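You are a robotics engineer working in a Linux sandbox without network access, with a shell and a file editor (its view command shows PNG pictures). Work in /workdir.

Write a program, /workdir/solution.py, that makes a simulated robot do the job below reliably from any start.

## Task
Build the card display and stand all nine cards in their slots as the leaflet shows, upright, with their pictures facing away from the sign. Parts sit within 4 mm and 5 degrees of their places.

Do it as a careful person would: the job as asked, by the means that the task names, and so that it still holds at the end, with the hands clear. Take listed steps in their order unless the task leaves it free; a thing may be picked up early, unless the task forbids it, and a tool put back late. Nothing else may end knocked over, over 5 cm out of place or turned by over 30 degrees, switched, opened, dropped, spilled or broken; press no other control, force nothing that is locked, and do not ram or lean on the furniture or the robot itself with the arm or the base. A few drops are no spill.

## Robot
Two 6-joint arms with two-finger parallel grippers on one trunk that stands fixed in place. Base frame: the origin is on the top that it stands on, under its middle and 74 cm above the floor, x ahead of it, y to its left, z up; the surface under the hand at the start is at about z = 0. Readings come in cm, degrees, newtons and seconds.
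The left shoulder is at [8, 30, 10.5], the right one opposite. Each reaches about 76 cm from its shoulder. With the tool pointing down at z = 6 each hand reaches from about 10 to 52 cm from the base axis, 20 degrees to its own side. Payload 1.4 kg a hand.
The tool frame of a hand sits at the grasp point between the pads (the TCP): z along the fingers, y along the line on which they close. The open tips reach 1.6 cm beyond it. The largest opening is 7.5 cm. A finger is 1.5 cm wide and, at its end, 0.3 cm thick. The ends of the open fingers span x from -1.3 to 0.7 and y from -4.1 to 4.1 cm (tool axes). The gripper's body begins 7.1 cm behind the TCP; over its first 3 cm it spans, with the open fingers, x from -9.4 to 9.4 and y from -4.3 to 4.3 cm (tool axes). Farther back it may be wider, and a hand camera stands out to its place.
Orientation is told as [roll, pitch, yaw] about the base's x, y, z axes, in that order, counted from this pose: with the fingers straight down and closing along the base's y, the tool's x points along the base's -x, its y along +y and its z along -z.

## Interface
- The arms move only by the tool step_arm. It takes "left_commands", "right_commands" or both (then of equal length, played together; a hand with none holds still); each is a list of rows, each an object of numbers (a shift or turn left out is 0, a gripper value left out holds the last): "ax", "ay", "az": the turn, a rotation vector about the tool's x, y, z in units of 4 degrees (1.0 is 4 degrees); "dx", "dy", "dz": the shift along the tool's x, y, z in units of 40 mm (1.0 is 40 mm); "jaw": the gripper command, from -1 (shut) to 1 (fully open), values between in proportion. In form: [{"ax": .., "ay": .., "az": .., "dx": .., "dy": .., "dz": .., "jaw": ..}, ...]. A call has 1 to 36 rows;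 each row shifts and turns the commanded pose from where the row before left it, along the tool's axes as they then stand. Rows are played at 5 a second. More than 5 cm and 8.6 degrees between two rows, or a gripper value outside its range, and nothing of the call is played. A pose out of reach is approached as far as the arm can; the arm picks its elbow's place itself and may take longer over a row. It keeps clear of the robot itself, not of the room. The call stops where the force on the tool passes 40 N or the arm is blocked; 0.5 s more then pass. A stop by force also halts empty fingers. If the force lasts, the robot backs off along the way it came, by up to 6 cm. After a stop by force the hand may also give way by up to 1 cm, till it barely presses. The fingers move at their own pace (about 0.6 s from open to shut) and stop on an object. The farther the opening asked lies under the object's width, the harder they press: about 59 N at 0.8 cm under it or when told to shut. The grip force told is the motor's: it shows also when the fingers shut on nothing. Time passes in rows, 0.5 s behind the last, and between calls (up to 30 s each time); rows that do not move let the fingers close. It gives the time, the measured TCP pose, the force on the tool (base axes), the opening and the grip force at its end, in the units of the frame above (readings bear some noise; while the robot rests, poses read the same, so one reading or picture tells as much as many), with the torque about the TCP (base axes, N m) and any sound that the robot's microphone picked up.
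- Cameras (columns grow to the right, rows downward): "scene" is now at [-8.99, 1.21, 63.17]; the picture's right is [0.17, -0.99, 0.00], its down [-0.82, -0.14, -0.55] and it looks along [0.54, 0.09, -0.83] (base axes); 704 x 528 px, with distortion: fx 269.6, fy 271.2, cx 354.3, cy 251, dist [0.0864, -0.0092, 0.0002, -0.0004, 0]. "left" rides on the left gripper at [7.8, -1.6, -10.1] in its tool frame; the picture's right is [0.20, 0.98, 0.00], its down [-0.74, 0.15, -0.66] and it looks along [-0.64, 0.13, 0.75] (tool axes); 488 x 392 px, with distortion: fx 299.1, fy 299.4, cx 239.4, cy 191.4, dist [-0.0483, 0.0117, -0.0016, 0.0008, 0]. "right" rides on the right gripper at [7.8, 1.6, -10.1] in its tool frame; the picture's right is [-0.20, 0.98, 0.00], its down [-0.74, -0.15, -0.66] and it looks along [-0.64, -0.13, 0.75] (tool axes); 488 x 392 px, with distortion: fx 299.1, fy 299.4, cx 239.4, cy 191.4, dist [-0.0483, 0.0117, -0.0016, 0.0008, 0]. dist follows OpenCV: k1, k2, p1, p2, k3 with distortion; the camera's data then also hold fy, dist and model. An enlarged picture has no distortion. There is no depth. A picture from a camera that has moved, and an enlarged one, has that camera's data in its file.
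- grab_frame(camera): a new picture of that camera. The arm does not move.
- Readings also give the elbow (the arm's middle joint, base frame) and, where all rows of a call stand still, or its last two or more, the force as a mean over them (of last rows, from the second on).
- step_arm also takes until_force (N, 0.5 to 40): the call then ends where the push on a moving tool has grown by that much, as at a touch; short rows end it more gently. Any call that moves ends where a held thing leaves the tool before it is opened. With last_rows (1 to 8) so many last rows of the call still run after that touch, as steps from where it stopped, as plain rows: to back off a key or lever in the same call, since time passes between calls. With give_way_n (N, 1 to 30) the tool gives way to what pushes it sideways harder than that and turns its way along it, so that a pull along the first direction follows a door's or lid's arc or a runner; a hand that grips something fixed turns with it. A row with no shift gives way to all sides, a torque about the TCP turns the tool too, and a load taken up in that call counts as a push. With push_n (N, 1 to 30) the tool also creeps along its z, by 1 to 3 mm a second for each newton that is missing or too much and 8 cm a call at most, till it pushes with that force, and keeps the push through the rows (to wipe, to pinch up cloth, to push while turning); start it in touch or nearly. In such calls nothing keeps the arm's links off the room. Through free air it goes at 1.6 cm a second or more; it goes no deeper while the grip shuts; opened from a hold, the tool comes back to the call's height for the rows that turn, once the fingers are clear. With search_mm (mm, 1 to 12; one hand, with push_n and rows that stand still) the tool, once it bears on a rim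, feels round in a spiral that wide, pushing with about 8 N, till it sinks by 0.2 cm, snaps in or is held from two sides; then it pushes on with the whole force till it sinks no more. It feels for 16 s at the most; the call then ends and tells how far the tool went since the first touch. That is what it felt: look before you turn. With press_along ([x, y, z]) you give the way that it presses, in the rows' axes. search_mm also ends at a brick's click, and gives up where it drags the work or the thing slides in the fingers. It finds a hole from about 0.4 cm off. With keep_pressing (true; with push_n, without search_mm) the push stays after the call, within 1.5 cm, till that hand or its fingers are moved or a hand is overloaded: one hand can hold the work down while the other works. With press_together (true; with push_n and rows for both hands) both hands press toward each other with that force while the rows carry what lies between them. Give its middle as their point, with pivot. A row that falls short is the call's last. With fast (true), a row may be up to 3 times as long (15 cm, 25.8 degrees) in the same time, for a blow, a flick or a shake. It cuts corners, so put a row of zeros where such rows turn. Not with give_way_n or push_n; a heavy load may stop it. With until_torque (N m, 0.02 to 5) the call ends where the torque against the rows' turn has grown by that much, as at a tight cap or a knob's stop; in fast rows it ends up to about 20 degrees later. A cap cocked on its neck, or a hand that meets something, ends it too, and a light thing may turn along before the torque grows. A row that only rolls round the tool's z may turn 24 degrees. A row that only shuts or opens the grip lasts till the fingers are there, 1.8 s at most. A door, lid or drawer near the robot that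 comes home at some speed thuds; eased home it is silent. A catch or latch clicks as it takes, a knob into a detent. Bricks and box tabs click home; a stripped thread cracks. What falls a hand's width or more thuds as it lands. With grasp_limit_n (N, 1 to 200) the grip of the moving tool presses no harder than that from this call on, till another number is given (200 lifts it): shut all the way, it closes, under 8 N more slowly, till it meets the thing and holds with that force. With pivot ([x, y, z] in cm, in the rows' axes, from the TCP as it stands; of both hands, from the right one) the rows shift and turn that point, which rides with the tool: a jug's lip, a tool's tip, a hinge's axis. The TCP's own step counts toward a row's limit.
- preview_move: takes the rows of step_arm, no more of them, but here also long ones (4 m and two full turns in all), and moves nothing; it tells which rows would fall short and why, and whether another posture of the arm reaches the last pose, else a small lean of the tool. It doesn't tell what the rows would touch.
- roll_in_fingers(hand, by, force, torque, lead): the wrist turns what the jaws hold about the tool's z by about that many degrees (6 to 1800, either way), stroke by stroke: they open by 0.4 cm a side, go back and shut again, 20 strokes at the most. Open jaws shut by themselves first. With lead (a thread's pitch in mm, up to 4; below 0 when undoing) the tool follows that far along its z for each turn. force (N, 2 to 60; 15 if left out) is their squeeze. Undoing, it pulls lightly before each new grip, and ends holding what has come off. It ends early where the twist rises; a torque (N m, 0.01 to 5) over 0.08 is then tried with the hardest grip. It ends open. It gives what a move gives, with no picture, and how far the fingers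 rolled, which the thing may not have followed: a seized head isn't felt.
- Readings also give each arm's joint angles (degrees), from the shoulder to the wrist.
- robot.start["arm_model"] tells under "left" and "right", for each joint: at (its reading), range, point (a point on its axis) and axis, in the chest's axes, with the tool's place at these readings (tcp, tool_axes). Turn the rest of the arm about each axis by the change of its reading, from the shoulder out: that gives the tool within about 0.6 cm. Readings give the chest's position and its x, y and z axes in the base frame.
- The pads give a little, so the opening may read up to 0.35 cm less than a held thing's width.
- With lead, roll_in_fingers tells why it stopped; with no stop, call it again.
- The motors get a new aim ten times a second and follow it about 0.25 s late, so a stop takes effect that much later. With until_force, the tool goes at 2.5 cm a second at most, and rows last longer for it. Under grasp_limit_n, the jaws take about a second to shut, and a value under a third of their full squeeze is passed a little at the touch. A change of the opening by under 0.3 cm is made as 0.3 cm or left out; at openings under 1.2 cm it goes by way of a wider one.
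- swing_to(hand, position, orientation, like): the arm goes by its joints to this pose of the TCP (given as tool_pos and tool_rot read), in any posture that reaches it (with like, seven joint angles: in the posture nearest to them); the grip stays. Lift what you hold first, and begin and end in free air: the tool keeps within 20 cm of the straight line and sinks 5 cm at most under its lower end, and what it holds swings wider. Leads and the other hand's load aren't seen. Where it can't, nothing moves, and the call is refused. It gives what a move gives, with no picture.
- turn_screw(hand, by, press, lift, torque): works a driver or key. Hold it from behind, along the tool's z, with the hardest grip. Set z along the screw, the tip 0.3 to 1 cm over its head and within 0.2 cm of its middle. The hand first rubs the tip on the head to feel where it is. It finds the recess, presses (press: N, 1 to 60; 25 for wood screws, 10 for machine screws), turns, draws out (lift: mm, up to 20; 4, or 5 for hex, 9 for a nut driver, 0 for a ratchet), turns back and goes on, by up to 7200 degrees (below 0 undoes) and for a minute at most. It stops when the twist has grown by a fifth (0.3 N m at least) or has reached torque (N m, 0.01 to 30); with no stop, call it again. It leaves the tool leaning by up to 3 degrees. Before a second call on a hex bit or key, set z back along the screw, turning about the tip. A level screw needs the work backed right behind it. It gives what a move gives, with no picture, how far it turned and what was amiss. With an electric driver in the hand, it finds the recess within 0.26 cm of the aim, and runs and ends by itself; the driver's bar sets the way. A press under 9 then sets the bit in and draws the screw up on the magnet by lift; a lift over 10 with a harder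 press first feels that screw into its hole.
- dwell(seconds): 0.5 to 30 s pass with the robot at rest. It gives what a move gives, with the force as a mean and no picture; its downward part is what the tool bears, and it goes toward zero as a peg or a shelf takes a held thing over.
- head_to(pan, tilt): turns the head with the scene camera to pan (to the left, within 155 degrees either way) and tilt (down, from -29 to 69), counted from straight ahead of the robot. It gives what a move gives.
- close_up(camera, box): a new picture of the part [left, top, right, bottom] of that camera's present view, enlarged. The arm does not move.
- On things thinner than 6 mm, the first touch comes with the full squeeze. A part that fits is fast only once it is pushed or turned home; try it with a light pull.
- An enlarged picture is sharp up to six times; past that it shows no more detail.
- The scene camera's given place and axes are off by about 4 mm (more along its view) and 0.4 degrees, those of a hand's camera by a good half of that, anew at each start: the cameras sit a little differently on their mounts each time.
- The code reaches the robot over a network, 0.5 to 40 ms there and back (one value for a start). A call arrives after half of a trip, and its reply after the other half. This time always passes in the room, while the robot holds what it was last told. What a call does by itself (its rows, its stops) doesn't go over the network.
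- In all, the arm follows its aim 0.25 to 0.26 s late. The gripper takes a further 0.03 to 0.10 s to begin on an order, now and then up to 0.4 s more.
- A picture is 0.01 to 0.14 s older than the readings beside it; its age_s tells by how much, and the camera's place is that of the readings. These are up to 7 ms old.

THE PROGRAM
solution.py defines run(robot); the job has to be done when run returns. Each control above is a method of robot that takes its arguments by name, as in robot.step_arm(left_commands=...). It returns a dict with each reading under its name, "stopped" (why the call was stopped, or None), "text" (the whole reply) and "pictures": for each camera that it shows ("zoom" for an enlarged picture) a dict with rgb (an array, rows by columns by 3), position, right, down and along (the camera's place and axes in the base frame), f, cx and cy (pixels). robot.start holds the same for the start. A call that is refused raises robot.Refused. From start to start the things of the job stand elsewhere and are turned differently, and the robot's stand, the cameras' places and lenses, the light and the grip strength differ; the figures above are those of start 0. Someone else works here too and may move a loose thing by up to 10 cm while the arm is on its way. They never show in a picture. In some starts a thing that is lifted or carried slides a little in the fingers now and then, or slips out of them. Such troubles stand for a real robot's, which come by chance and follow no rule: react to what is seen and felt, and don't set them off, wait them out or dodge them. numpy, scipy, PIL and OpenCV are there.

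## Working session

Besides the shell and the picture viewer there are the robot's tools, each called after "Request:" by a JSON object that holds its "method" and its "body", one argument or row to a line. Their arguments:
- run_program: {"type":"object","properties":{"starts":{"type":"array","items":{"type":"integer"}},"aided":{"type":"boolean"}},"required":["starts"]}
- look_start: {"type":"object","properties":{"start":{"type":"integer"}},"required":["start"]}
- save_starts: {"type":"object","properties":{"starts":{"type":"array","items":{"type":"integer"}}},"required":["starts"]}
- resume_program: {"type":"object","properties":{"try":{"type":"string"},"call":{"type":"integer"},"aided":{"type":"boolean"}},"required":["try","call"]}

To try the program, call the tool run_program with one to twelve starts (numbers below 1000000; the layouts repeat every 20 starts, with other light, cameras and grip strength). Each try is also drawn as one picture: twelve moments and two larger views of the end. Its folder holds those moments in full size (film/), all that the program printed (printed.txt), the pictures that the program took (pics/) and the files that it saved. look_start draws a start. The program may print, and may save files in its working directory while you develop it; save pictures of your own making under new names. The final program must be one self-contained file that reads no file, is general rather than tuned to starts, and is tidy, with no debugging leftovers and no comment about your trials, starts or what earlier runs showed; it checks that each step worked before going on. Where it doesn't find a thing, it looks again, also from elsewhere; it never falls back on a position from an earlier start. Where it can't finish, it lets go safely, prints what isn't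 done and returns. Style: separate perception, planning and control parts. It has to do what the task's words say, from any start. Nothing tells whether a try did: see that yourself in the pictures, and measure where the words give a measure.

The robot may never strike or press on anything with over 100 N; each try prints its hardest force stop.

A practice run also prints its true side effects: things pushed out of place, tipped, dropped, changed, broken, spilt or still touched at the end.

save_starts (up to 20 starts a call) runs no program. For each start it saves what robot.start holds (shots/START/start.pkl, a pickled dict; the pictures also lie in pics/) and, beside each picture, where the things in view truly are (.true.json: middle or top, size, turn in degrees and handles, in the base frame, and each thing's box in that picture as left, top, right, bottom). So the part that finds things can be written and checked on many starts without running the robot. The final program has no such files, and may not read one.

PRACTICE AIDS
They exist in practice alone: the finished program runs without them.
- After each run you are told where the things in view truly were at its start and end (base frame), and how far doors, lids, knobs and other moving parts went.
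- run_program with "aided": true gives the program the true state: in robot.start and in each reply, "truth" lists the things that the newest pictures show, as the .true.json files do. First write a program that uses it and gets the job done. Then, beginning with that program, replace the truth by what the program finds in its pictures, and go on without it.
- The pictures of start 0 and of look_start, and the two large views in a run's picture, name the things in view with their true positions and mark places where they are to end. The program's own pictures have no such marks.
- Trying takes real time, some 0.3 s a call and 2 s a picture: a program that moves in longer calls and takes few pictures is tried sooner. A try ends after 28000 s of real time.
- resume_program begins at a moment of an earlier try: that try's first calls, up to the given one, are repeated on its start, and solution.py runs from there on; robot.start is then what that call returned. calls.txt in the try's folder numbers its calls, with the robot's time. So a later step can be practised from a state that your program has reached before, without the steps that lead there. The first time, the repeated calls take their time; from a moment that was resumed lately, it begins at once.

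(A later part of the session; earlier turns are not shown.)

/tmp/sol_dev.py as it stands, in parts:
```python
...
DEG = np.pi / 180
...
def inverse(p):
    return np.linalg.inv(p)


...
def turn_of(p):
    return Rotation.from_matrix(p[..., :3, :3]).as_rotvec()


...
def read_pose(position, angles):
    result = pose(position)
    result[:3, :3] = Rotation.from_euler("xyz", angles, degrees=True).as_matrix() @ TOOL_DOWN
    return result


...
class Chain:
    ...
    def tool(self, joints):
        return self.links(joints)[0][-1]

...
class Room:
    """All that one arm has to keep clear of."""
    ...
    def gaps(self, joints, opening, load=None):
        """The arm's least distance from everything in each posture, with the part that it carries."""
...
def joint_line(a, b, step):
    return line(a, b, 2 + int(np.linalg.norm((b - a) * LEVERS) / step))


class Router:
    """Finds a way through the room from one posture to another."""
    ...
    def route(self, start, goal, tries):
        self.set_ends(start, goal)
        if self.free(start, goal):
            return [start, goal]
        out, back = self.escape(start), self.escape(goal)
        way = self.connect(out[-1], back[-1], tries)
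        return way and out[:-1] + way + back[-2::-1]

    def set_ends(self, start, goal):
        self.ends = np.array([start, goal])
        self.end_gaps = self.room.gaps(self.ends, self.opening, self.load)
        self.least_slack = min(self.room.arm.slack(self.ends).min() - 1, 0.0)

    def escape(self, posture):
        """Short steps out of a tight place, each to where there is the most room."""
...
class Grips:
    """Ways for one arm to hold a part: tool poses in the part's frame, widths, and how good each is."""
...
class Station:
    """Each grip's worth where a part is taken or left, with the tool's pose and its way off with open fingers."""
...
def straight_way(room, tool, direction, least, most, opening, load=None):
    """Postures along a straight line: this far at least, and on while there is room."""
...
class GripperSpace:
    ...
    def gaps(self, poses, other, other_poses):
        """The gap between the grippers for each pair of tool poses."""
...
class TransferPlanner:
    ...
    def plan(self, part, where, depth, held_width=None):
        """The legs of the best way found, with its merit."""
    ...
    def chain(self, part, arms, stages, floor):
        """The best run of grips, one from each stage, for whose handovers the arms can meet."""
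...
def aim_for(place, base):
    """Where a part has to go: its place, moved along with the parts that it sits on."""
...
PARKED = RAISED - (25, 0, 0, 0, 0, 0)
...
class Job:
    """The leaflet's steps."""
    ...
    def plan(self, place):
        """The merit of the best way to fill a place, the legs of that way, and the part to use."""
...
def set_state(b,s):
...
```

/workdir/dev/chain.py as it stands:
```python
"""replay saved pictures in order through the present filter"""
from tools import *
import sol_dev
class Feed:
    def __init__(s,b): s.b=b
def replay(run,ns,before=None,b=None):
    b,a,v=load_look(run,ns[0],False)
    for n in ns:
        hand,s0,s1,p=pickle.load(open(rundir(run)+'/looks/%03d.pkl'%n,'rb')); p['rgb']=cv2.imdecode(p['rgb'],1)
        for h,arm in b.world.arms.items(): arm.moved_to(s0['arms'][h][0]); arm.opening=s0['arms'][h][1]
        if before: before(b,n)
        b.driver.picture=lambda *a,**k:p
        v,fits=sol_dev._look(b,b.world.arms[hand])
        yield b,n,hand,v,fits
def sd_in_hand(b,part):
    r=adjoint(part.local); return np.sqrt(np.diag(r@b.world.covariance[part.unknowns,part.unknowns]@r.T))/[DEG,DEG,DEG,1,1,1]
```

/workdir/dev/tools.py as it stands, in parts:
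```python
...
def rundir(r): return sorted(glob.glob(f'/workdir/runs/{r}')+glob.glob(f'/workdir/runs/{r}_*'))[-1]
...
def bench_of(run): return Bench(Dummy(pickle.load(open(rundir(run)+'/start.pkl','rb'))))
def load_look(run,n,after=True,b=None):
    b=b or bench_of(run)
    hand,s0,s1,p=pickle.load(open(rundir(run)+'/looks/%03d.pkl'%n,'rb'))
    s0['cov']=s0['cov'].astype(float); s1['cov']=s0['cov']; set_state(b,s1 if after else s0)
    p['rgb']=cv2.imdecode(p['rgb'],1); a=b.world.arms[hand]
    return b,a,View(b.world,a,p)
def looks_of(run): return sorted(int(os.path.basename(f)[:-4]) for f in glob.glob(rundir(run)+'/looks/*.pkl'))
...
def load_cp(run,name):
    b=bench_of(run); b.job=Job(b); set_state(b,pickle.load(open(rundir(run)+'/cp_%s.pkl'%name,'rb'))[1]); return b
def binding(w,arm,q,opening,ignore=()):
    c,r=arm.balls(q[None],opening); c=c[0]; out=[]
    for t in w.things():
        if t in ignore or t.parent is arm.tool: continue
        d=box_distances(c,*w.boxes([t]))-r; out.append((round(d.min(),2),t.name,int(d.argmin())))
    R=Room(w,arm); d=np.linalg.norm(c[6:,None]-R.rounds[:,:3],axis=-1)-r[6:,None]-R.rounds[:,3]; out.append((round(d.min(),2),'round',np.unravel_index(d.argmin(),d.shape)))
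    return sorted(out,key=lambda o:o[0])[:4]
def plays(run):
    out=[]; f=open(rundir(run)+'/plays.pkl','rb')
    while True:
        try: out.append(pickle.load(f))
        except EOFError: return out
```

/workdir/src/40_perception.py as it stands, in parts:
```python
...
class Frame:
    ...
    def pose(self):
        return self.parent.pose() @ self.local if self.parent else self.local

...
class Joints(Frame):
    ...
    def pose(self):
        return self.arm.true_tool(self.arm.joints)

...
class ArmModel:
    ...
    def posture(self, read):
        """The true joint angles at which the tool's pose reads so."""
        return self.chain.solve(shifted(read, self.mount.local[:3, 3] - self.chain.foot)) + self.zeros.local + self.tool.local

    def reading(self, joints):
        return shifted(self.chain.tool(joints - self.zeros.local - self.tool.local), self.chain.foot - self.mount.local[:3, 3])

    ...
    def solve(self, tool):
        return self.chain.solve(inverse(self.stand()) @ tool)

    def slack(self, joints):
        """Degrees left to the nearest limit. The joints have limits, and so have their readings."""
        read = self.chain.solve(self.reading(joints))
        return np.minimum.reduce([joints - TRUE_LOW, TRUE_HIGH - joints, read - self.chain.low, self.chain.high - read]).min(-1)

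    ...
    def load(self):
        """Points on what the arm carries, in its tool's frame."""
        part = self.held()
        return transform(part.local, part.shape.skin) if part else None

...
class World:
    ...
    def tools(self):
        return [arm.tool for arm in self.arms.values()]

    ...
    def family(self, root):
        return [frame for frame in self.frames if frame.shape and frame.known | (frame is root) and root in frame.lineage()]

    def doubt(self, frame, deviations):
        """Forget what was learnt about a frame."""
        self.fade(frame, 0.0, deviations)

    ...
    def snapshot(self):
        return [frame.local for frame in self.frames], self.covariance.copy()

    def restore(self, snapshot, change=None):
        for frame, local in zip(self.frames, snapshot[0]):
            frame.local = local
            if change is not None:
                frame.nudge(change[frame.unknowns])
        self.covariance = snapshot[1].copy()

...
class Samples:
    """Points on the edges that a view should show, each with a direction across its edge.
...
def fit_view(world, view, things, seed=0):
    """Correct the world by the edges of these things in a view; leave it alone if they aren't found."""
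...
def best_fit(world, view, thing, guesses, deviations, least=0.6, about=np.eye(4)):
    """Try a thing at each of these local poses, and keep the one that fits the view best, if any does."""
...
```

View /workdir/view/a.png

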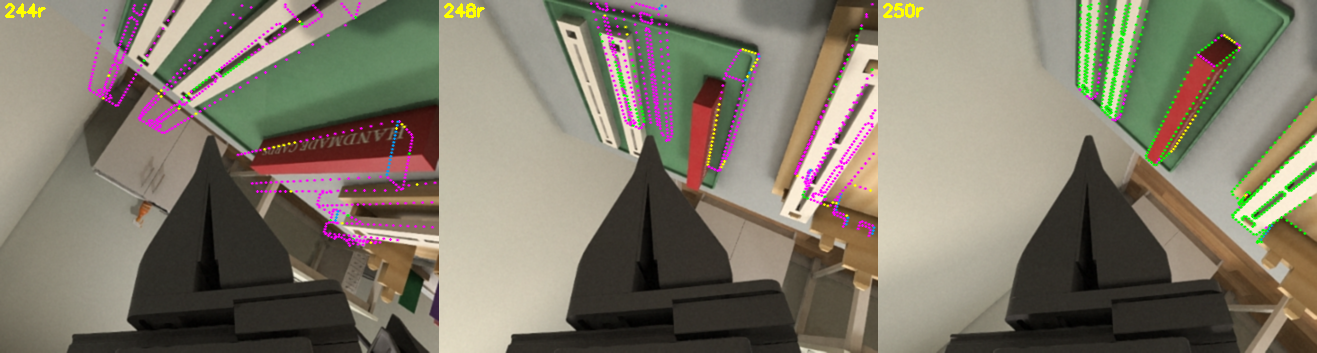

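```bash
cd /workdir/dev; cat > /tmp/t.py <<'EOF'
import sys; sys.path.insert(0,'/workdir/dev')
from chain import *
P={p['n']:p for p in plays('037_start15')}
for n in (244,248,250):
    b,a,v=load_look('037_start15',n,False); print(n,a.joints-P[n-1]['q'],P[n-1]['force'],P[n-1]['ja'],[l for l in P[n-1]['text'].split('\n')][:1], pickle.load(open(rundir('037_start15')+'/looks/%03d.pkl'%n,'rb'))[3].get('age_s'))
import glob
run='037_start14'; name=sorted(glob.glob(rundir(run)+'/cp_fill*'),key=lambda f:int(f.split('fill')[1][:-4]))[-1].split('cp_')[1][:-4]
b=load_cp(run,name); j=b.job
pl=[p for p in j.places if p.name=='purple card'][0]
m,legs,part=j.plan(pl); leg=legs[0]; arm=leg.arm
st=Station(Room(b.world,arm,[part],other_arm=False),part.shape,part.pose(),part.depth,Grips(leg.grip[None],np.array([leg.width]),np.zeros(1)))
way=straight_way(Room(b.world,arm,other_arm=False),st.tools[0],st.exits[0],4,9,2.24)
b.left.read=b.left.reading(PARKED)
print(binding(b.world,arm,way[-1],2.24), way[-1], arm.chain.solve(arm.reading(way[-1])))
r=Router(Room(b.world,arm),2.26,None,b.random); r.set_ends(arm.joints,way[-1]); print(r.end_gaps,r.least_slack)
e=r.escape(way[-1]); print(np.array(e), r.room.gaps(np.array(e),2.26), arm.slack(np.array(e)))
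for k in range(3):
    t=time.time(); w=r.route(arm.joints,way[-1],700); print(w is not None,time.time()-t)
L=joint_line(way[-1],arm.joints,4); print(r.room.gaps(L,2.26),arm.slack(L))
EOF
python3 /tmp/t.py; sed -n 242,250p ../runs/037_start15/calls.txt | cut -c1-150
```

```text
244 [-0.05  0.39 -0.6   0.18 -0.06 -0.04] [3.8, 0.0, -1.0] [-14.8, 63.7, 0.0, 18.6, 78.8, 57.3, -100.3] ['clock: 476.8'] 0.044
248 [-0.02  0.16 -0.09 -0.12  0.01  0.01] [-1.6, 0.0, -1.9] [-4.4, 1.3, 0.0, 91.4, 51.2, 92.2, -60.9] ['clock: 481.9'] 0.034
250 [-0.13  0.13 -0.08 -0.05 -0.1  -0.1 ] [1.7, -1.0, 1.7] [6.7, -3.5, 0.0, 102.6, 35.2, 105.8, -69.3] ['clock: 484.6'] 0.022
plan purple card -1.60 [('right', array([2.4, 0. , 5.7]), array([ 0.59,  0.  , -0.81]))]
[(np.float64(0.99), 'purple card', 58), (np.float64(1.03), 'side', 45), (np.float64(1.44), 'shelf', 45), (np.float64(1.7), 'post', 45)] [ 47.29  52.45  43.75  82.61  53.23 -87.3 ] [ 47.16  52.53  41.92  84.25  54.21 -85.22]
[3.09 1.  ] 0.0
[[ 47.29  52.45  43.75  82.61  53.23 -87.3 ]] [1.] [3.15]
False 2.999891757965088
False 3.264540910720825
False 3.05068302154541
[ 1.   -0.32 -1.02 -0.34 -1.75 -2.17 -3.14 -2.11 -1.2  -1.2  -1.15 -0.13  1.14  1.84  2.3   2.98  2.43  2.09  2.05  2.24  2.53  2.74  2.94  3.03  3.09] [ 3.15  4.11  5.07  6.02  6.97  7.92  8.87  9.82 10.77 11.72 12.67 13.61 14.56 15.51 16.45 17.4  18.35 19.29 20.24 21.19 22.13 23.08 24.03 24.97 25.92]
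242 472.5 s step_arm
243 476.8 s step_arm
244 476.8 s grab_frame
245 477.9 s swing_to
246 478.7 s swing_to
247 481.9 s step_arm
248 481.9 s grab_frame
249 484.6 s step_arm
250 484.6 s grab_frame
```

```bash
cd /workdir/dev; cat > /tmp/t.py <<'EOF'
import sys; sys.path.insert(0,'/workdir/dev')
from chain import *
for n in (244,248):
    b,a,v=load_look('037_start15',n,False)
    w=b.world; best=None
    s0=w.snapshot()
    for k in range(40):
        w.restore(s0); a.tool.local=b.random.standard_normal(6)*[1,1.5,2,3,3,3]; w.doubt(a.tool,np.array([.5,1,1,2,2,2.]))
        f=fit_view(w,v,w.family(b.green_tray)+w.family(b.base))
        if f.good and (best is None or f.overall>best[0]): best=(f.overall,a.tool.local.copy())
    print(n,best)
# how often do whole looks fail, and how far did the reading move between reply and picture
import re
for run in ['037_start%d'%k for k in (11,12,14,15,17,18)]:
    P={p['n']:p for p in plays(run)}; b=bench_of(run); out=[]
    for n in looks_of(run):
        if n-1 in P:
            hand,s0,s1,p=pickle.load(open(rundir(run)+'/looks/%03d.pkl'%n,'rb')); s0['cov']=s0['cov'].astype(float); set_state(b,s0)
            if hand==P[n-1]['hand']:
                d=np.abs(b.world.arms[hand].joints-P[n-1]['q']).max()
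                if d>0.12: out.append('%d:%.2f'%(n,d))
    print(run,' '.join(out))
EOF
python3 /tmp/t.py; grep -a 'look' ../runs/037_start1[124578]/log.txt | grep -a -E '[0-9]{3}/0\.[0-3][0-9]X.*[0-9]{3}/0\.[0-3][0-9]X' | cut -c14-120
```

```text
244 (np.float64(0.8741290715388856), array([ 0.73, -1.71, -2.57, -2.04,  0.22,  0.29]))
248 (np.float64(0.8888004305325156), array([-0.18,  0.11,  4.62, -0.39, -0.56,  0.07]))
037_start11 6:0.16 10:0.21 12:0.34 14:0.34 17:0.27 20:0.31 23:0.34 25:0.19 27:0.27 29:0.39 32:0.29 34:0.14 36:0.23 38:0.54 43:0.56 46:0.15 48:0.21 50:0.16 52:0.19 54:0.14 56:0.22 61:0.14 117:0.31 119:0.13 122:0.14 127:0.18 134:0.14 150:0.26 152:0.29 164:0.18 167:0.33 170:0.22 181:0.20 191:0.19 193:0.26 202:0.18 207:0.49 212:0.28 216:0.17 218:0.15 221:0.28 257:0.14 260:0.15 265:0.66 268:0.13 284:0.23 287:0.90 299:0.40 301:0.14 308:0.29 311:0.16 322:0.17 325:0.15 331:0.81 346:0.26 357:0.42 360:0.29 371:0.16 375:0.22 378:0.19 381:0.23 387:0.24 392:0.28 395:0.22 416:0.26 419:0.32 424:0.57 430:0.45 433:0.31 436:0.25 458:0.27 462:0.34 465:0.15 481:0.32 492:0.32 506:0.22 509:0.68 529:0.17 532:0.26 537:0.22 542:0.23 547:0.31 549:0.29 554:0.29 576:0.17 581:0.31 588:0.21 592:0.13 594:0.16 596:0.76 606:0.14 609:0.12 614:0.20 621:0.33 625:0.22 639:0.20 642:0.15
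037_start12 6:0.38 8:0.44 10:0.34 12:0.38 14:0.40 16:0.23 18:0.16 21:0.38 23:0.41 25:0.32 27:0.19 29:0.18 31:0.57 34:0.31 36:0.13 43:0.30 49:0.27 51:0.37 58:0.34 107:0.17 109:0.14 111:0.22 166:0.17 170:0.39 178:0.15 185:0.17 187:0.23 200:0.20 204:0.13 207:0.16 212:0.16 219:0.25 232:0.41 234:0.37 245:0.33 248:0.62 252:0.24 263:0.31 266:0.19 277:0.14 280:0.12 284:0.12 295:0.42 297:0.13 305:0.30 307:0.13 314:0.14 324:0.17 336:0.13 342:0.26 352:0.16 354:0.34 363:0.26 366:0.26 375:0.16 392:0.35 394:0.17 402:0.28 404:0.21 417:0.28 419:0.19 429:0.18 444:0.21 447:0.18 450:0.23 456:0.41 459:0.24 462:0.24 483:0.21 488:0.55 494:0.94 497:0.15 500:0.35 520:0.20 523:0.35 526:0.24 530:0.36 534:0.54 544:0.15 550:0.17 552:0.18 564:0.25 566:0.33 580:0.30 583:0.40 599:0.14 602:0.17 607:0.44 617:0.44 624:0.59 626:0.26 628:0.66 648:0.56 651:0.34 656:0.24 659:0.32 661:0.42 672:0.22 675:0.59 691:0.18 695:0.14 701:0.85 710:1.62 718:0.25 742:0.19 745:0.13 748:0.37 753:0.27 756:0.60 758:0.20 775:0.23 778:0.25 799:0.16 802:0.27 807:0.18 810:0.39 812:0.18 826:0.13 828:0.75 831:0.36 841:0.26 845:0.44 848:0.24 853:0.38 856:0.30 858:0.27 871:0.16 874:0.26 918:0.16 920:0.23 949:0.32 951:0.32 954:0.29 966:0.33 971:0.31 975:0.14 977:0.28 979:0.46 982:0.24 998:0.40 1001:0.47 1004:0.88 1013:0.89 1017:0.17 1022:0.16 1032:0.32 1035:0.13 1041:0.52 1047:0.52 1051:0.13 1053:0.30 1097:0.18 1099:0.25 1118:0.15
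037_start14 6:0.19 8:0.17 11:0.33 13:0.27 15:0.26 17:0.23 22:0.24 24:0.19 26:0.16 28:0.25 31:0.18 33:0.14 35:0.15 37:0.38 42:0.18 45:0.18 49:0.55 51:0.17 55:0.15 60:0.29 119:0.13 121:0.34 123:0.23 135:0.25 138:0.34 153:0.44 166:0.30 169:0.34 173:0.29 182:0.34 186:0.18 189:0.73 205:0.13 208:0.23 212:0.56 222:0.35 230:0.25 241:0.21 244:0.13 247:0.41 253:0.82 258:0.15 269:0.16 272:0.14 275:1.43 284:0.21 293:0.16 296:0.19 309:0.19 312:0.21 315:0.23 321:0.22 324:0.23 346:0.14 349:0.19 352:0.40 358:1.00 361:0.18 364:0.15 383:0.18 394:0.43 400:0.27 415:0.33 417:0.30 431:0.17 434:0.17 443:0.15 446:0.22 451:0.28 457:0.24 464:0.28 508:0.34 530:0.21 534:0.25 537:0.52 542:0.29 550:0.39 554:0.13 557:0.13 560:0.41 587:0.15 608:0.15 616:0.19 621:0.36 625:0.18 627:0.18 629:0.18 644:0.18 648:0.22
037_start15 6:0.22 8:0.37 10:0.29 12:0.50 14:0.30 17:0.24 19:0.13 21:0.34 24:0.30 26:0.20 28:0.30 30:0.21 34:0.17 36:0.36 39:0.23 42:0.21 47:0.25 49:0.52 54:0.13 106:0.20 108:0.30 110:0.24 113:0.25 119:0.17 123:0.42 125:0.21 141:0.40 143:0.26 154:0.24 157:0.44 160:0.19 165:0.23 172:0.22 174:0.30 187:0.21 189:0.33 203:0.41 206:0.28 209:0.38 220:0.29 223:0.18 226:0.35 238:0.23 241:0.18 244:0.60 248:0.16 250:0.13 252:0.70 263:0.34 265:0.23 273:0.14 276:0.13 290:0.17 293:0.14 296:0.73 309:0.24 311:0.68 321:0.20 324:0.69 336:0.20 338:0.49 345:0.33 348:0.16 365:0.16 368:0.18 371:0.20 377:0.19 401:0.24 410:0.25 420:0.71 423:0.16 426:0.22 447:0.19 450:0.20 453:0.15 463:0.15 466:0.16 469:0.22 481:0.26 483:0.15 500:0.16 515:0.14 518:0.26 521:0.19 529:0.20 533:0.16 537:0.39 567:0.13 573:0.19 583:0.20 587:0.18 631:0.16 633:0.25 680:0.12 682:0.22 727:0.20 729:0.83 779:0.15 819:0.12 822:0.12 827:0.13 836:0.28 840:0.24 842:0.17 844:0.25 874:0.21 877:0.16
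037_start17 6:0.17 8:0.18 10:0.14 12:0.26 14:0.21 17:0.17 20:0.20 23:0.32 25:0.14 27:0.23 29:0.28 31:0.16 33:0.18 35:0.22 37:0.31 42:0.23 45:0.22 47:0.21 49:0.26 51:0.14 54:0.29 57:0.14 62:0.16 119:0.20 121:0.24 123:0.16 179:0.15 192:0.16 194:0.22 208:0.52 210:0.27 246:0.24 249:0.24 269:0.17 276:0.26 278:0.25 290:0.50 292:0.57 303:0.43 306:0.28 309:0.53 314:0.61 317:0.16 320:0.19 330:0.18 333:0.17 339:0.16 345:0.28 350:0.14 363:0.17 366:0.21 377:0.16 379:0.21 388:0.23 401:0.14 404:0.22 407:0.23 412:0.29 415:0.13 450:0.14 453:0.14 458:0.36 465:0.95 468:0.25 471:0.15 474:0.16 476:0.18 495:0.36 498:0.13 507:0.16 514:0.38 529:0.27 531:0.28 544:0.19 547:0.31 562:0.24 567:0.17 574:0.15 578:0.69 580:0.19 582:0.17 584:0.14 586:0.20 601:0.23 607:0.15 621:0.28 639:0.33 641:0.16 644:0.18 646:0.13 691:0.26 693:0.35 696:0.15 698:0.37 745:0.25 747:0.25 750:0.15 752:0.16 803:0.29 822:0.53 826:0.24 847:0.23 849:0.26 889:0.18 908:0.18 912:0.21 923:0.34 941:0.12 960:0.13 979:0.45 1001:0.20 1003:0.20 1020:0.31 1024:0.19 1028:0.12 1051:0.14 1058:0.18 1101:0.12 1103:0.12 1151:0.22 1153:0.21 1203:0.46 1205:0.24 1213:0.12 1217:0.21 1241:0.15 1243:0.21 1275:0.19 1277:0.29 1316:0.39 1318:0.43
037_start18 6:0.25 8:0.64 11:0.39 13:0.41 16:0.48 18:0.36 20:0.18 22:0.35 26:0.13 28:0.23 30:0.33 34:0.28 40:0.17 42:0.37 46:0.16 53:0.64 107:0.24 109:0.23 111:0.27 128:0.23 130:0.42 133:0.14 151:0.23 169:0.12 171:0.73 184:0.45 186:0.12 202:0.22 206:0.30 209:0.55 216:0.56 219:0.33 221:0.17 233:0.27 236:0.17 239:0.87 254:0.43 263:0.39 266:0.16 279:0.26 288:1.03 292:0.48 294:0.34 297:0.51 299:0.29 301:0.23 303:0.27 305:0.33 307:0.25 311:0.30 313:0.29 315:0.13 317:0.38 319:0.25 321:0.41 323:0.19
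tart15/log.txt:  [244] look right z1.0 base 116/0.22X green tray 392/0.19X
tart15/log.txt:  [248] look right z1.0 base 218/0.16X green tray 353/0.18X
```

```bash
cd /workdir/dev; cat > /tmp/t.py <<'EOF'
import sys; sys.path.insert(0,'/workdir/dev')
from chain import *
for run in ['037_start%d'%k for k in (12,15,17,18)]:
    PL=plays(run); P={p['n']:p for p in PL}; b=bench_of(run); A=[];B=[];C=[]; last={}
    for n in looks_of(run):
        hand,s0,s1,p=pickle.load(open(rundir(run)+'/looks/%03d.pkl'%n,'rb')); r=s0['arms'][hand][0]
        s0['cov']=s0['cov'].astype(float); set_state(b,s0); a=b.world.arms[hand]
        def d(q): t=inverse(a.reading(q))@r; return np.r_[np.linalg.norm(t[:3,3]),np.linalg.norm(turn_of(t))/DEG]
        moved=[x for x in PL if x['hand']==hand and last.get(hand,(0,))[0]<x['n']<n]
        if n-1 in P and P[n-1]['hand']==hand: A.append(d(P[n-1]['q']))
        elif not moved and hand in last: B.append(d(a.posture(last[hand][1])))
        last[hand]=(n,r)
    print(run,'reply->picture',np.percentile(A,[50,90,100],axis=0).T.round(2).tolist(),'picture->picture',len(B),np.percentile(B,[50,90,100],axis=0).T.round(2).tolist())
print({k:v for k,v in p.items() if k!='rgb'})
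EOF
python3 /tmp/t.py
```

```text
037_start12 reply->picture [[0.09, 0.15, 0.19], [0.08, 0.11, 0.14]] picture->picture 10 [[0.04, 0.1, 0.14], [0.07, 0.15, 0.23]]
037_start15 reply->picture [[0.1, 0.14, 0.19], [0.06, 0.08, 0.1]] picture->picture 6 [[0.03, 0.16, 0.2], [0.05, 0.21, 0.28]]
037_start17 reply->picture [[0.08, 0.13, 0.19], [0.11, 0.17, 0.3]] picture->picture 21 [[0.03, 0.15, 0.24], [0.04, 0.27, 0.59]]
037_start18 reply->picture [[0.08, 0.14, 0.18], [0.08, 0.12, 0.16]] picture->picture 4 [[0.01, 0.06, 0.09], [0.01, 0.09, 0.12]]
{'position': array([11.37, -9.79, 40.44]), 'right': array([-0.66,  0.36, -0.66]), 'down': array([ 0.51,  0.86, -0.04]), 'along': array([ 0.55, -0.36, -0.75]), 'f': 299.1, 'cx': 239.4, 'cy': 191.4, 'fy': 299.4, 'dist': array([-0.05,  0.01, -0.  ,  0.  ,  0.  ]), 'model': 'radial', 'age_s': 0.023}
```

```bash
cd /workdir/dev; cat > /tmp/t.py <<'EOF'
import sys; sys.path.insert(0,'/workdir/dev')
from chain import *
np.set_printoptions(precision=3)
for run in ['037_start%d'%k for k in (12,15,17)]:
    PL=plays(run); P={p['n']:p for p in PL}; b=bench_of(run); A=[];B=[]; last={}
    for n in looks_of(run):
        hand,s0,s1,p=pickle.load(open(rundir(run)+'/looks/%03d.pkl'%n,'rb')); r=s0['arms'][hand][0]
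        s0['cov']=s0['cov'].astype(float); set_state(b,s0); a=b.world.arms[hand]
        if hand!='right': continue
        if n-1 in P and P[n-1]['hand']==hand:
            rr=a.reading(P[n-1]['q']); t=inverse(rr)@r; A.append(np.r_[t[:3,3],turn_of(t)/DEG,(r-rr)[:3,3]])
        if n-1 in last: t=inverse(last[n-1])@r; B.append(np.r_[t[:3,3],turn_of(t)/DEG])
        last[n]=r
    print(run,len(A),'mean',np.mean(A,0),'\n  sd',np.std(A,0),'\n  pic-pic',len(B),np.std(B,0))
print(p['right'].tolist(),p['position'].tolist())
print([l for l in PL[50]['text'].split('\n') if 'right_tool' in l])
EOF
python3 /tmp/t.py
```

```text
037_start12 132 mean [ 0.041  0.047 -0.022 -0.021  0.042  0.046 -0.023 -0.063 -0.012] 
  sd [0.051 0.046 0.034 0.036 0.036 0.028 0.047 0.046 0.037] 
  pic-pic 1 [0. 0. 0. 0. 0. 0.]
037_start15 90 mean [ 0.038 -0.031  0.062  0.    -0.004  0.01   0.073 -0.006 -0.045] 
  sd [0.042 0.045 0.031 0.036 0.03  0.027 0.031 0.037 0.036] 
  pic-pic 2 [0.003 0.003 0.    0.017 0.01  0.002]
037_start17 105 mean [ 0.046  0.037 -0.002 -0.089  0.03  -0.035 -0.019 -0.048 -0.014] 
  sd [0.045 0.041 0.025 0.054 0.056 0.032 0.043 0.044 0.032] 
  pic-pic 3 [0.006 0.005 0.002 0.005 0.004 0.002]
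[-0.6867, 0.7201, 0.0997] [42.26, -21.21, 19.69]
['right_tool_pos: [40.98, -27.02, 2.63]', 'right_tool_rot: [1.3, -10.8, 14.2]']
```

```bash
cd /workdir/dev; cat > /tmp/t.py <<'EOF'
import sys; sys.path.insert(0,'/workdir/dev')
from chain import *
np.set_printoptions(precision=3)
for run in ['037_start%d'%k for k in (12,15,17)]:
  for H in ('right','left'):
    PL=plays(run); P={p['n']:p for p in PL}; b=bench_of(run); A=[];Y_=[];Rr=[]
    for n in looks_of(run):
        hand,s0,s1,p=pickle.load(open(rundir(run)+'/looks/%03d.pkl'%n,'rb')); r=s0['arms'][hand][0]
        if hand!=H or n-1 not in P or P[n-1]['hand']!=hand: continue
        g=lambda k:eval([l for l in P[n-1]['text'].split('\n') if l.startswith(H+'_tool_'+k)][0].split(':')[1])
        rr=read_pose(g('pos'),g('rot')); A.append(np.c_[np.eye(3),rr[:3,:3]]); Y_.append((r-rr)[:3,3]); Rr.append(turn_of(r@inverse(rr))/DEG)
    A=np.vstack(A)
    for y in (np.concatenate(Y_),np.concatenate(Rr)):
        x=np.linalg.lstsq(A,y,rcond=None)[0]; e=(y-A@x).reshape(-1,3); print(run,H,x,'res',e.std(0),np.abs(e).max())
EOF
python3 /tmp/t.py
```

```text
037_start12 right [ 0.021 -0.086 -0.006  0.012  0.085 -0.006] res [0.015 0.015 0.016] 0.05350523648096379
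037_start12 right [ 0.01   0.006  0.027 -0.004  0.046  0.058] res [0.031 0.025 0.037] 0.0847148904556558
037_start12 left [-0.058  0.001  0.094 -0.083  0.025  0.078] res [0.018 0.014 0.015] 0.04111470182025978
037_start12 left [ 0.013  0.003  0.034 -0.011 -0.025 -0.018] res [0.028 0.03  0.028] 0.0609004042987598
037_start15 right [ 0.083  0.01  -0.002  0.064  0.006  0.029] res [0.016 0.015 0.019] 0.06146800834434599
037_start15 right [ 0.006  0.007 -0.013  0.    -0.003 -0.004] res [0.029 0.029 0.034] 0.07720771619466343
037_start15 left [-0.007 -0.057  0.085 -0.003  0.053  0.081] res [0.017 0.017 0.014] 0.04814340684610698
037_start15 left [-0.007  0.01   0.016 -0.037 -0.037 -0.001] res [0.025 0.032 0.027] 0.06266402927118717
037_start17 right [ 0.032 -0.067 -0.015  0.024  0.08  -0.005] res [0.017 0.018 0.016] 0.07660593930430985
037_start17 right [-0.088 -0.038  0.026 -0.13  -0.002  0.026] res [0.03  0.034 0.037] 0.11292546820214674
037_start17 left [-0.037 -0.014  0.077 -0.046 -0.02   0.057] res [0.013 0.016 0.017] 0.034756966423937996
037_start17 left [-0.095 -0.042  0.031 -0.051  0.016  0.032] res [0.027 0.029 0.033] 0.09058114137224436
```

```bash
cd /workdir/dev; cat > /tmp/t.py <<'EOF'
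import sys; sys.path.insert(0,'/workdir/dev')
from chain import *
np.set_printoptions(precision=1)
rows=[]
for run in ['037_start%d'%k for k in (1,2,11,12,14,15,17,18)]:
    PL=plays(run)
    for k,p in enumerate(PL):
        if p['by'].startswith(('follow','settle','play<relax')) or 'approach' in p['by']:
            e=p['c'][-1]-p['q']-p['lead']; rows.append((p['q'][2],p['ja'][3],np.abs(e[1:4]).max()))
            if np.abs(e[1:4]).max()>1.75: print(run[9:],p['n'],p['hand'][0],p['by'][:14],p['q'][1:4],'read',p['ja'][3],'from',p['q0'][1:3],e[1:4],p['held'] or '','fz',p['force'][2])
rows=np.array(rows)
for col in (0,1):
  for lo,hi in ((0,25),(25,32),(32,40),(40,50),(50,60),(60,80),(80,180)):
    m=(rows[:,col]>=lo)&(rows[:,col]<hi)
    if m.any(): print(col,lo,hi,m.sum(),np.percentile(rows[m,2],[50,90,100]))
EOF
python3 /tmp/t.py
```

```text
11 327 r follow<go [54.8 36.6 51.7] read 43.3 from [-11.6 115.4] [ 2.1 -3.5  1.9]  fz 1.4
11 391 r follow<go [22.7 49.  77.6] read 48.2 from [12.3 63.5] [ 1.5 -2.1  1.1] post fz -1.0
11 550 l follow<go [46.2 43.6 69.5] read 24.7 from [  5.  104.5] [-2.1  0.3 -1. ]  fz 1.8
11 553 r follow<go [42.6 35.2 84.6] read 38.4 from [39.3 50. ] [ 1.4 -1.8  1.1] yellow card fz -2.2
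12 563 l follow<go [-13.4 112.9  37.2] read 113.9 from [ -0.2 102.2] [-0.1  0.1  1.8] sign fz 0.0
12 620 r follow<go [48.6 26.1 86.6] read 33.2 from [23.4 72.3] [-1.2  4.  -2.6] yellow card fz 0.0
14 59 r follow<go [54.8 34.3 81.1] read 30.5 from [-15.2  80.1] [ 1.7 -2.4  1.5]  fz -1.6
14 519 r settle<feel_in [37.5 53.4 70.4] read 51.7 from [37.4 53.9] [-0.9  1.8 -1.1] yellow card fz -2.4
15 243 r follow<go [54.5 37.8 67. ] read 18.6 from [  4.2 101.9] [-1.8  0.9 -1.1]  fz -1.0
15 247 r follow<go [-0.8 94.3 48.5] read 91.4 from [54.1 37.8] [ 0.2 -2.   0.6]  fz -1.9
15 251 r follow<go [50.2 47.8 58.3] read 38.1 from [ -5.2 105.3] [ 2.4 -0.5  0.4]  fz 0.9
15 312 r glide<approach [50.8 45.6 50.4] read 34.2 from [51.  42.3] [ 0.2 -2.1  1.3]  fz -0.7
15 337 r follow<go [51.  44.8 50.9] read 33.1 from [ 13.1 109.7] [ 1.9 -2.6  1.6]  fz 0.8
17 310 r glide<approach [54.1 32.  74.8] read 29.0 from [53.6 33.5] [-0.5  2.  -1.3]  fz -1.0
17 335 r follow<go [49.1 48.9 52.4] read 47.9 from [  5.2 101.1] [-0.8  2.4 -1.3]  fz 0.4
17 653 r settle<feel_in [44.4 41.9 77.3] read 40.5 from [44.1 42.6] [-1.   1.8 -1.2] yellow card fz -0.7
17 676 r settle<feel_in [43.4 43.4 76.1] read 42.2 from [43.  45.6] [-0.9  2.2 -1.4] yellow card fz -2.5
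17 677 r settle<feel_in [44.2 42.  77.2] read 40.9 from [43.4 43.4] [-1.1  2.  -1.3] yellow card fz 0.1
17 678 r settle<feel_in [45.7 39.3 78.7] read 38.1 from [44.2 42. ] [-1.7  3.1 -1.9] yellow card fz -0.1
17 680 r settle<feel_in [46.2 38.  79.8] read 36.6 from [46.1 39. ] [-1.   2.3 -1.5] yellow card fz 0.2
17 682 r settle<feel_in [46.9 37.2 80.1] read 36.0 from [46.6 39.1] [-1.6  2.5 -1.5] yellow card fz 0.4
17 684 r settle<feel_in [46.8 36.7 80.9] read 35.1 from [46.9 37.6] [-1.3  2.4 -1.7] yellow card fz -1.1
17 705 r settle<feel_in [44.2 42.1 77.5] read 40.8 from [43.9 42.9] [-1.   1.9 -1.3] yellow card fz -4.4
17 706 r settle<feel_in [44.6 40.9 78.2] read 39.7 from [44.2 42.1] [-1.1  2.6 -1.7] yellow card fz -2.2
17 707 r settle<feel_in [45.7 40.  78.9] read 38.8 from [44.6 40.9] [-1.8  2.5 -1.7] yellow card fz 1.8
17 708 r settle<feel_in [45.9 38.9 79.6] read 37.5 from [45.7 40. ] [-1.6  2.9 -2.1] yellow card fz -3.1
17 714 r settle<feel_in [43.2 43.9 76.2] read 42.6 from [43.2 45.3] [-1.1  2.1 -1.3] yellow card fz 0.7
17 717 r settle<feel_in [43.8 42.2 77.6] read 40.9 from [43.7 43.6] [-0.8  1.9 -1.3] yellow card fz -1.2
17 718 r settle<feel_in [45.6 39.5 79.4] read 38.3 from [43.8 42.2] [-1.9  3.3 -2.3] yellow card fz -1.5
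17 719 r settle<feel_in [46.5 38.  80.3] read 36.8 from [45.6 39.5] [-1.6  2.6 -1.6] yellow card fz -0.6
17 720 r settle<feel_in [46.6 36.8 81.4] read 35.1 from [46.5 38. ] [-1.3  2.8 -1.9] yellow card fz -1.3
17 721 r settle<feel_in [47.9 35.1 82.5] read 33.2 from [46.6 36.8] [-1.8  3.  -2. ] yellow card fz 1.8
17 722 r settle<feel_in [48.3 33.8 83.2] read 31.8 from [47.9 35.1] [-1.7  3.  -2. ] yellow card fz -1.3
17 723 r settle<feel_in [48.7 33.1 83.8] read 31.1 from [48.3 33.8] [-1.7  3.  -1.9] yellow card fz -1.6
17 732 r settle<feel_in [42.3 44.7 76.2] read 43.5 from [42.1 46.4] [-0.9  2.1 -1.5] yellow card fz -2.0
17 733 r settle<feel_in [43.5 43.3 77.1] read 42.1 from [42.3 44.7] [-1.2  2.  -1.3] yellow card fz -2.0
17 734 r settle<feel_in [44.  41.4 78.3] read 39.9 from [43.5 43.3] [-1.2  2.8 -1.8] yellow card fz -1.5
17 735 r settle<feel_in [45.5 39.5 79.5] read 38.1 from [44.  41.4] [-1.9  3.2 -2. ] yellow card fz -0.9
17 736 r settle<feel_in [46.1 37.7 80.8] read 36.4 from [45.5 39.5] [-1.7  3.5 -2.3] yellow card fz 0.0
17 737 r settle<feel_in [47.5 35.4 82.3] read 33.5 from [46.1 37.7] [-2.4  4.2 -2.6] yellow card fz -1.7
17 738 r settle<feel_in [48.  33.7 83.5] read 31.9 from [47.5 35.4] [-1.9  3.9 -2.5] yellow card fz -1.9
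17 739 r settle<feel_in [49.1 32.6 84.5] read 30.7 from [48.  33.7] [-2.2  3.6 -2.5] yellow card fz -1.1
17 754 r settle<feel_in [43.7 42.3 77.6] read 41.0 from [42.7 44.6] [-1.1  2.2 -1.5] yellow card fz -3.1
17 755 r settle<feel_in [44.4 40.3 79.1] read 38.9 from [43.7 42.3] [-1.1  2.6 -1.9] yellow card fz -1.4
17 756 r settle<feel_in [46.1 37.9 80.6] read 36.4 from [44.4 40.3] [-1.8  2.9 -2.1] yellow card fz -0.5
17 757 r settle<feel_in [46.8 35.4 82.3] read 33.9 from [46.1 37.9] [-1.4  3.6 -2.4] yellow card fz -1.5
17 758 r settle<feel_in [47.7 34.8 83. ] read 32.9 from [46.8 35.4] [-1.4  2.2 -1.6] yellow card fz -1.3
17 759 r settle<feel_in [48.3 32.7 84.1] read 30.4 from [47.7 34.8] [-1.7  3.5 -2.2] yellow card fz -0.7
17 760 r settle<feel_in [49.6 31.  85.3] read 28.6 from [48.3 32.7] [-2.1  3.8 -2.5] yellow card fz -1.0
17 761 r settle<feel_in [49.5 31.2 85.2] read 28.8 from [49.6 31. ] [-1.3  2.  -1.3] yellow card fz 0.0
17 762 r settle<feel_in [50.  29.7 86.2] read 27.0 from [49.5 31.2] [-1.9  3.8 -2.4] yellow card fz -0.6
17 770 r settle<feel_in [43.3 43.1 76.9] read 41.9 from [42.1 45. ] [-1.1  1.8 -1.2] yellow card fz 0.9
17 771 r settle<feel_in [44.  40.9 78.4] read 39.6 from [43.3 43.1] [-1.1  2.7 -1.8] yellow card fz 1.3
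17 773 r settle<feel_in [45.6 38.2 80.4] read 36.6 from [45.4 40.2] [-1.6  3.2 -2.2] yellow card fz -0.5
17 774 r settle<feel_in [46.8 36.6 81.6] read 35.0 from [45.6 38.2] [-1.8  2.7 -2.1] yellow card fz -1.3
17 776 r settle<feel_in [47.7 35.2 82.7] read 33.5 from [46.8 36.1] [-1.7  2.5 -2. ] yellow card fz -1.3
17 778 r settle<feel_in [47.7 34.7 82.8] read 32.9 from [47.6 35.2] [-1.3  2.2 -1.4] yellow card fz 2.1
17 786 r settle<feel_in [43.4 42.8 77.2] read 41.7 from [41.9 44.8] [-1.2  2.4 -1.8] yellow card fz -4.0
17 793 r settle<feel_in [44.9 39.7 79. ] read 38.3 from [44.7 40.9] [-0.9  2.1 -1.4] yellow card fz -1.3
17 802 r follow<go [44.9 34.5 83. ] read 32.5 from [51.2 28.9] [ 0.1 -1.9  0.9] yellow card fz 1.7
17 897 r settle<feel_in [39.3 48.7 72.8] read 47.6 from [39.  49.6] [-0.5  1.8 -1.2] yellow card fz -2.1
17 898 r settle<feel_in [40.1 47.5 73.7] read 46.5 from [39.3 48.7] [-0.8  2.1 -1.5] yellow card fz -1.0
17 948 r settle<feel_in [40.2 46.7 73.8] read 45.8 from [40. 48.] [-0.5  2.2 -1.3] yellow card fz -1.4
17 949 r settle<feel_in [41.2 45.7 74.3] read 44.6 from [40.2 46.7] [-0.9  2.3 -1.2] yellow card fz -1.0
17 951 r settle<feel_in [41.3 45.8 74.5] read 44.6 from [41.1 45.9] [-0.7  1.9 -1.1] yellow card fz -2.0
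17 952 r settle<feel_in [41.4 45.8 74.7] read 44.8 from [41.3 45.8] [-0.7  1.8 -1.1] yellow card fz -1.0
17 983 r settle<feel_in [39.4 49.  72.5] read 48.0 from [38.7 50.9] [-0.5  2.1 -1.3] yellow card fz 2.0
17 987 r settle<feel_in [41.1 46.8 74.2] read 45.9 from [40.4 47.6] [-0.7  1.8 -1.4] yellow card fz -2.7
17 988 r settle<feel_in [41.1 46.  74.4] read 44.8 from [41.1 46.8] [-0.4  1.8 -1. ] yellow card fz -1.0
17 989 r settle<feel_in [41.7 45.8 74.6] read 44.4 from [41.1 46. ] [-0.7  1.8 -1.1] yellow card fz 0.0
17 1106 r settle<feel_in [39.6 48.9 72.3] read 48.0 from [38.8 50.6] [-0.3  1.9 -1. ] yellow card fz -1.6
17 1152 l follow<go [53.9 35.4 80.7] read 40.9 from [25.4 86.1] [ 1.6 -2.5  1.5]  fz -1.4
17 1160 r settle<feel_in [40.  48.8 71.7] read 47.9 from [39.  50.3] [-0.8  2.1 -1.1] yellow card fz 0.1
18 29 r follow<go [12.4 98.3 58.8] read 99.2 from [-12.6 126.7] [ 1.2 -2.1  1.3]  fz -0.6
18 284 r follow<go [62.9 31.4 52.5] read 37.7 from [ -7.8 111.8] [-1.3  3.6 -1.7]  fz -0.1
0 25 32 10 [2.  3.8 4. ]
0 32 40 64 [1.8 3.5 4.2]
0 40 50 323 [0.9 1.8 2.8]
0 50 60 344 [0.5 1.  1.8]
0 60 80 422 [0.6 1.  1.7]
0 80 180 990 [0.5 0.9 2.1]
1 0 25 3 [1.8 2.1 2.1]
1 25 32 16 [2.2 3.8 3.9]
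1 32 40 73 [1.6 3.1 4.2]
1 40 50 340 [0.8 1.6 3.5]
1 50 60 327 [0.5 1.  1.8]
1 60 80 421 [0.6 1.  1.7]
1 80 180 973 [0.5 0.9 2.1]
```

```bash
cd /workdir/dev; cat > /tmp/t.py <<'EOF'
import sys; sys.path.insert(0,'/workdir/dev')
from chain import *
for run in ('037_start17','037_start12'):
    PL=[p for p in plays(run) if p['hand']=='right']; b=bench_of(run); ch=b.right.chain
    sw=[int(l.split()[0]) for l in open(rundir(run)+'/calls.txt') if 'swing' in l]; print(run,'swings',sw)
    grp=[]
    for p in PL:
        if p['by'].startswith('settle'):
            if grp and p['n']-grp[-1][-1]['n']<60 and p['held']==grp[-1][-1]['held'] and len(grp[-1])<60: grp[-1].append(p)
            else: grp.append([p])
    for g in grp:
        if len(g)<4: continue
        E=np.array([np.r_[(ch.tool(p['c'][-1]-p['lead']+p['sag'])-ch.tool(p['q']))[:3,3],turn_of(ch.tool(p['c'][-1]-p['lead']+p['sag'])@inverse(ch.tool(p['q'])))/DEG] for p in g])
        print(g[0]['n'],len(g),g[0]['held'],'J3 %.0f'%np.median([p['q'][2] for p in g]),np.median(E,0),'sag',np.median([p['sag'] for p in g],0)[1:4])
EOF
python3 /tmp/t.py
```

```text
037_start17 swings [2, 4, 40, 59, 203, 259, 260, 273, 287, 336, 337, 347, 348, 456, 510, 525, 541, 565, 800, 801, 998, 999, 1200, 1201, 1355]
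211 17 side J3 66 [-0.08 -0.02 -0.21 -0.33  0.06 -0.04] sag [ 0.41 -0.04  0.25]
342 9 None J3 45 [ 0.01 -0.03 -0.38  0.11  0.33  0.06] sag [ 0.04  0.05 -0.19]
419 19 post J3 63 [ 0.01 -0.05 -0.04 -0.01 -0.06  0.06] sag [-0.16  0.45  0.02]
477 5 post J3 95 [ 0.1  -0.03 -0.07  0.06 -0.1  -0.01] sag [ 0.06  0.16 -0.13]
501 6 None J3 52 [-0.11  0.01 -0.35  0.05  0.22 -0.01] sag [-0.05  0.19 -0.04]
587 60 yellow card J3 43 [-0.07  0.04 -0.09  0.04 -0.06 -0.11] sag [ 0.11  0.15 -0.  ]
705 60 yellow card J3 41 [-0.09  0.02 -0.1   0.17 -0.21 -0.13] sag [0.14 0.13 0.  ]
813 60 yellow card J3 50 [ 0.05 -0.01 -0.17  0.1  -0.   -0.03] sag [ 0.13 -0.22 -0.02]
954 60 yellow card J3 50 [ 0.01 -0.04 -0.16  0.07  0.07 -0.03] sag [-0.03  0.01 -0.13]
1089 60 yellow card J3 50 [ 0.   -0.08 -0.15  0.11  0.03  0.03] sag [-0.03  0.01 -0.14]
1189 60 yellow card J3 52 [ 0.03 -0.05  0.05  0.1  -0.08  0.05] sag [-0.03 -0.04 -0.05]
1323 15 yellow card J3 51 [ 0.05 -0.05 -0.04  0.1   0.03  0.03] sag [-0.03 -0.05 -0.05]
037_start12 swings [2, 4, 38, 55, 181, 215, 228, 376, 377, 486, 527, 528, 547, 561, 576, 605, 621, 622, 669, 698, 772, 823, 868, 957, 958, 959, 960, 961, 962, 963, 1038, 1121, 1123]
114 4 None J3 79 [ 0.02  0.15  0.22  0.32  0.09 -0.12] sag [ 0.01 -0.51  0.06]
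188 5 side J3 50 [-0.08  0.01  0.15 -0.04  0.01  0.08] sag [ 0.58 -0.72  0.48]
255 11 None J3 53 [ 0.08  0.05 -0.05 -0.01  0.02  0.02] sag [-0.03 -0.23  0.08]
326 4 shelf J3 123 [-0.24 -0.12  0.2   0.04  0.14  0.38] sag [ 0.09 -0.16  0.19]
345 21 None J3 79 [-0.01 -0.01 -0.1   0.09  0.18  0.17] sag [ 0.13 -0.63  0.8 ]
431 6 shelf J3 122 [-0.26 -0.09  0.15 -0.03  0.2   0.16] sag [ 0.05 -0.15  0.3 ]
463 10 post J3 59 [-0.21  0.03  0.43  0.16 -0.03  0.24] sag [ 0.14 -0.67  0.49]
502 10 post J3 97 [-0.17  0.01  0.29  0.03  0.04  0.33] sag [ 0.16 -0.47  0.5 ]
539 5 None J3 97 [-0.02  0.08  0.12 -0.08 -0.13  0.03] sag [-0.22  0.    0.21]
584 6 sign J3 64 [ 0.06 -0.11 -0.13 -0.    0.15 -0.16] sag [-0.05 -0.26  0.3 ]
610 5 None J3 86 [ 0.05  0.11 -0.04  0.16 -0.06 -0.01] sag [ 0.11 -0.52  0.52]
629 10 yellow card J3 47 [-0.06  0.05  0.05  0.04  0.05  0.2 ] sag [-0.05 -0.6   0.42]
677 8 blue card J3 122 [ 0.03  0.1   0.13  0.1  -0.11  0.14] sag [-0.   -0.06  0.22]
704 4 None J3 56 [ 0.02  0.09  0.49  0.2  -0.08  0.19] sag [ 0.57 -1.15  0.99]
719 11 red card J3 109 [0.   0.05 0.09 0.06 0.09 0.12] sag [ 0.07 -0.22  0.33]
761 6 None J3 126 [-0.01  0.25  0.05 -0.12  0.09  0.05] sag [ 0.1   0.01 -0.47]
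779 10 purple card J3 103 [0.01 0.19 0.16 0.03 0.03 0.14] sag [-0.02 -0.21  0.12]
876 37 green card J3 124 [-0.05  0.09  0.26  0.04 -0.03 -0.03] sag [-0.2  -0.25  0.11]
983 10 black card J3 43 [ 0.02  0.01 -0.11 -0.17  0.1  -0.09] sag [ 0.35 -0.54  0.55]
1007 4 None J3 66 [ 0.07  0.12  0.45  0.42 -0.16  0.06] sag [ 0.36 -0.75  0.59]
1057 33 orange card J3 85 [ 0.15 -0.04  0.19  0.08 -0.16  0.01] sag [ 0.11 -0.37  0.23]
```

```bash
cd /workdir/dev; cat > /tmp/t.py <<'EOF'
import sys; sys.path.insert(0,'/workdir/dev')
from chain import *
for run in ('037_start12','037_start15'):
  ns=looks_of(run); res={}
  b=bench_of(run); b.job=Job(b)
  for n in [n for n in ns if n>(640 if run.endswith('12') else 500)]:
    _,a,v=load_look(run,n,True,b)
    for pl in b.job.places[8:]:
        c=pl.part
        if not c or len(res.get(pl.name,[]))>=5: continue
        s=Samples(b.world,v,[c],5.)
        if s.weight.sum()<40: continue
        aim=aim_for(pl,b.base); s0=b.world.snapshot(); c.local=inverse(b.base.pose())@aim; b.world.doubt(c,np.array([.5*DEG,1*DEG,.5*DEG,.1,.08,.2]))
        f=best_fit(b.world,v,c,[c.local@pose(turn=t*DEG*X) for t in (-5,0,5)],np.array([2*DEG,0,0,0,0,0]),0.7)
        sd=np.sqrt(b.world.covariance[c.unknowns,c.unknowns][0,0])/DEG
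        if f and sd<0.7:
            o=inverse(aim)@c.pose(); res.setdefault(pl.name,[]).append(np.r_[turn_of(o)[:2]/DEG,o[:3,3]])
        b.world.restore(s0)
  for k,r in res.items(): print(run,k,len(r),np.median(r,0),np.array(r)[:,0].round(1))
EOF
python3 /tmp/t.py; grep -a -B1 'placed.*card' ../runs/037_start12/log.txt >/dev/null; grep -a -e seen -e 'placed' ../runs/037_start12/log.txt | grep -a -B1 'placed.*card' | grep -a seen | cut -c1-90; grep -a -e seen -e 'placed' ../runs/037_start11/log.txt | grep -a -B1 'placed.*card' | cut -c1-90
```

```text
037_start12 yellow card 5 [ 0.3   0.13 -0.01  0.01 -0.01] [ 0.5 -0.2  0.3  0.1  0.8]
037_start12 blue card 5 [-5.62 -0.   -0.01 -0.03 -0.  ] [-2.2 -4.8 -5.6 -5.6 -6. ]
037_start12 red card 5 [-3.16  0.12 -0.01 -0.03  0.01] [-2.3 -3.2 -3.  -4.4 -4.4]
037_start12 purple card 5 [-5.74  0.1   0.   -0.02 -0.01] [-4.1 -4.4 -5.7 -5.8 -6. ]
037_start12 pink card 5 [ 0.33 -0.15 -0.    0.02 -0.01] [0.5 0.1 0.2 0.3 0.8]
037_start12 black card 2 [ 0.24  0.01 -0.01 -0.01 -0.01] [0.  0.5]
037_start12 teal card 1 [-0.18 -0.06 -0.02 -0.04 -0.08] [-0.2]
037_start12 green card 5 [-6.17  0.3   0.02  0.03 -0.01] [-6.5 -6.2 -6.  -6.  -6.3]
037_start12 orange card 1 [-2.32  0.08  0.   -0.02  0.01] [-2.3]
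037_start15 yellow card 1 [ 6.19 -0.19 -0.   -0.   -0.02] [6.2]
037_start15 blue card 1 [ 0.09  0.12  0.    0.01 -0.03] [0.1]
037_start15 red card 1 [ 6.11 -0.08  0.   -0.01 -0.04] [6.1]
   seen [-0.06  0.01  0.1 ] [-0.8  0.9  0.1] [0.15 0.05]
   seen [-0.11 -0.01  0.08] [-0.7 -0.9  1. ] [0.03 0.12]
   seen [0.01 0.03 0.05] [-0.3 -1.4  0.3] [-0.03  0.12]
   seen [0.27 0.03 0.12] [-0.6 -2.8  0.6] [-0.03  0.28]
   seen [ 0.19  0.04 -0.  ] [-0.8 -1.3  1.1] [-0.07  0.07]
   seen [0.17 0.03 0.2 ] [-1.3 -3.5 -0.3] [0.   0.39]
   seen [-0.31  0.04  0.03] [ 0.1  2.1 -0.5] [ 0.15 -0.09]
   seen [-0.14  0.1   0.  ] [-0.1  0.   0.3] [0.01 0.  ]
   seen [-0.1   0.14  0.08] [-1.9 -0.9 -0.2] [0.03 0.13]
   seen [-0.21 -0.09  0.29] [0.8 2.  0.2] [0.4  0.17]
placed yellow card 0.6291328569253286 [-0.02 -0.07 -0.16] [-0.8 -0.2 -0. ]
   seen [ 0.14 -0.08  0.1 ] [ 0.4  0.7 -0.1] [0.14 0.06]
placed blue card 0.7664250862800469 [-0.   -0.03  0.06] [0.5 0.1 0. ]
   seen [-0.03 -0.05  0.09] [-0.2 -0.5  0.2] [0.06 0.12]
placed red card 0.22434111631342343 [0.   0.01 0.01] [-0.1  0.  -0. ]
```

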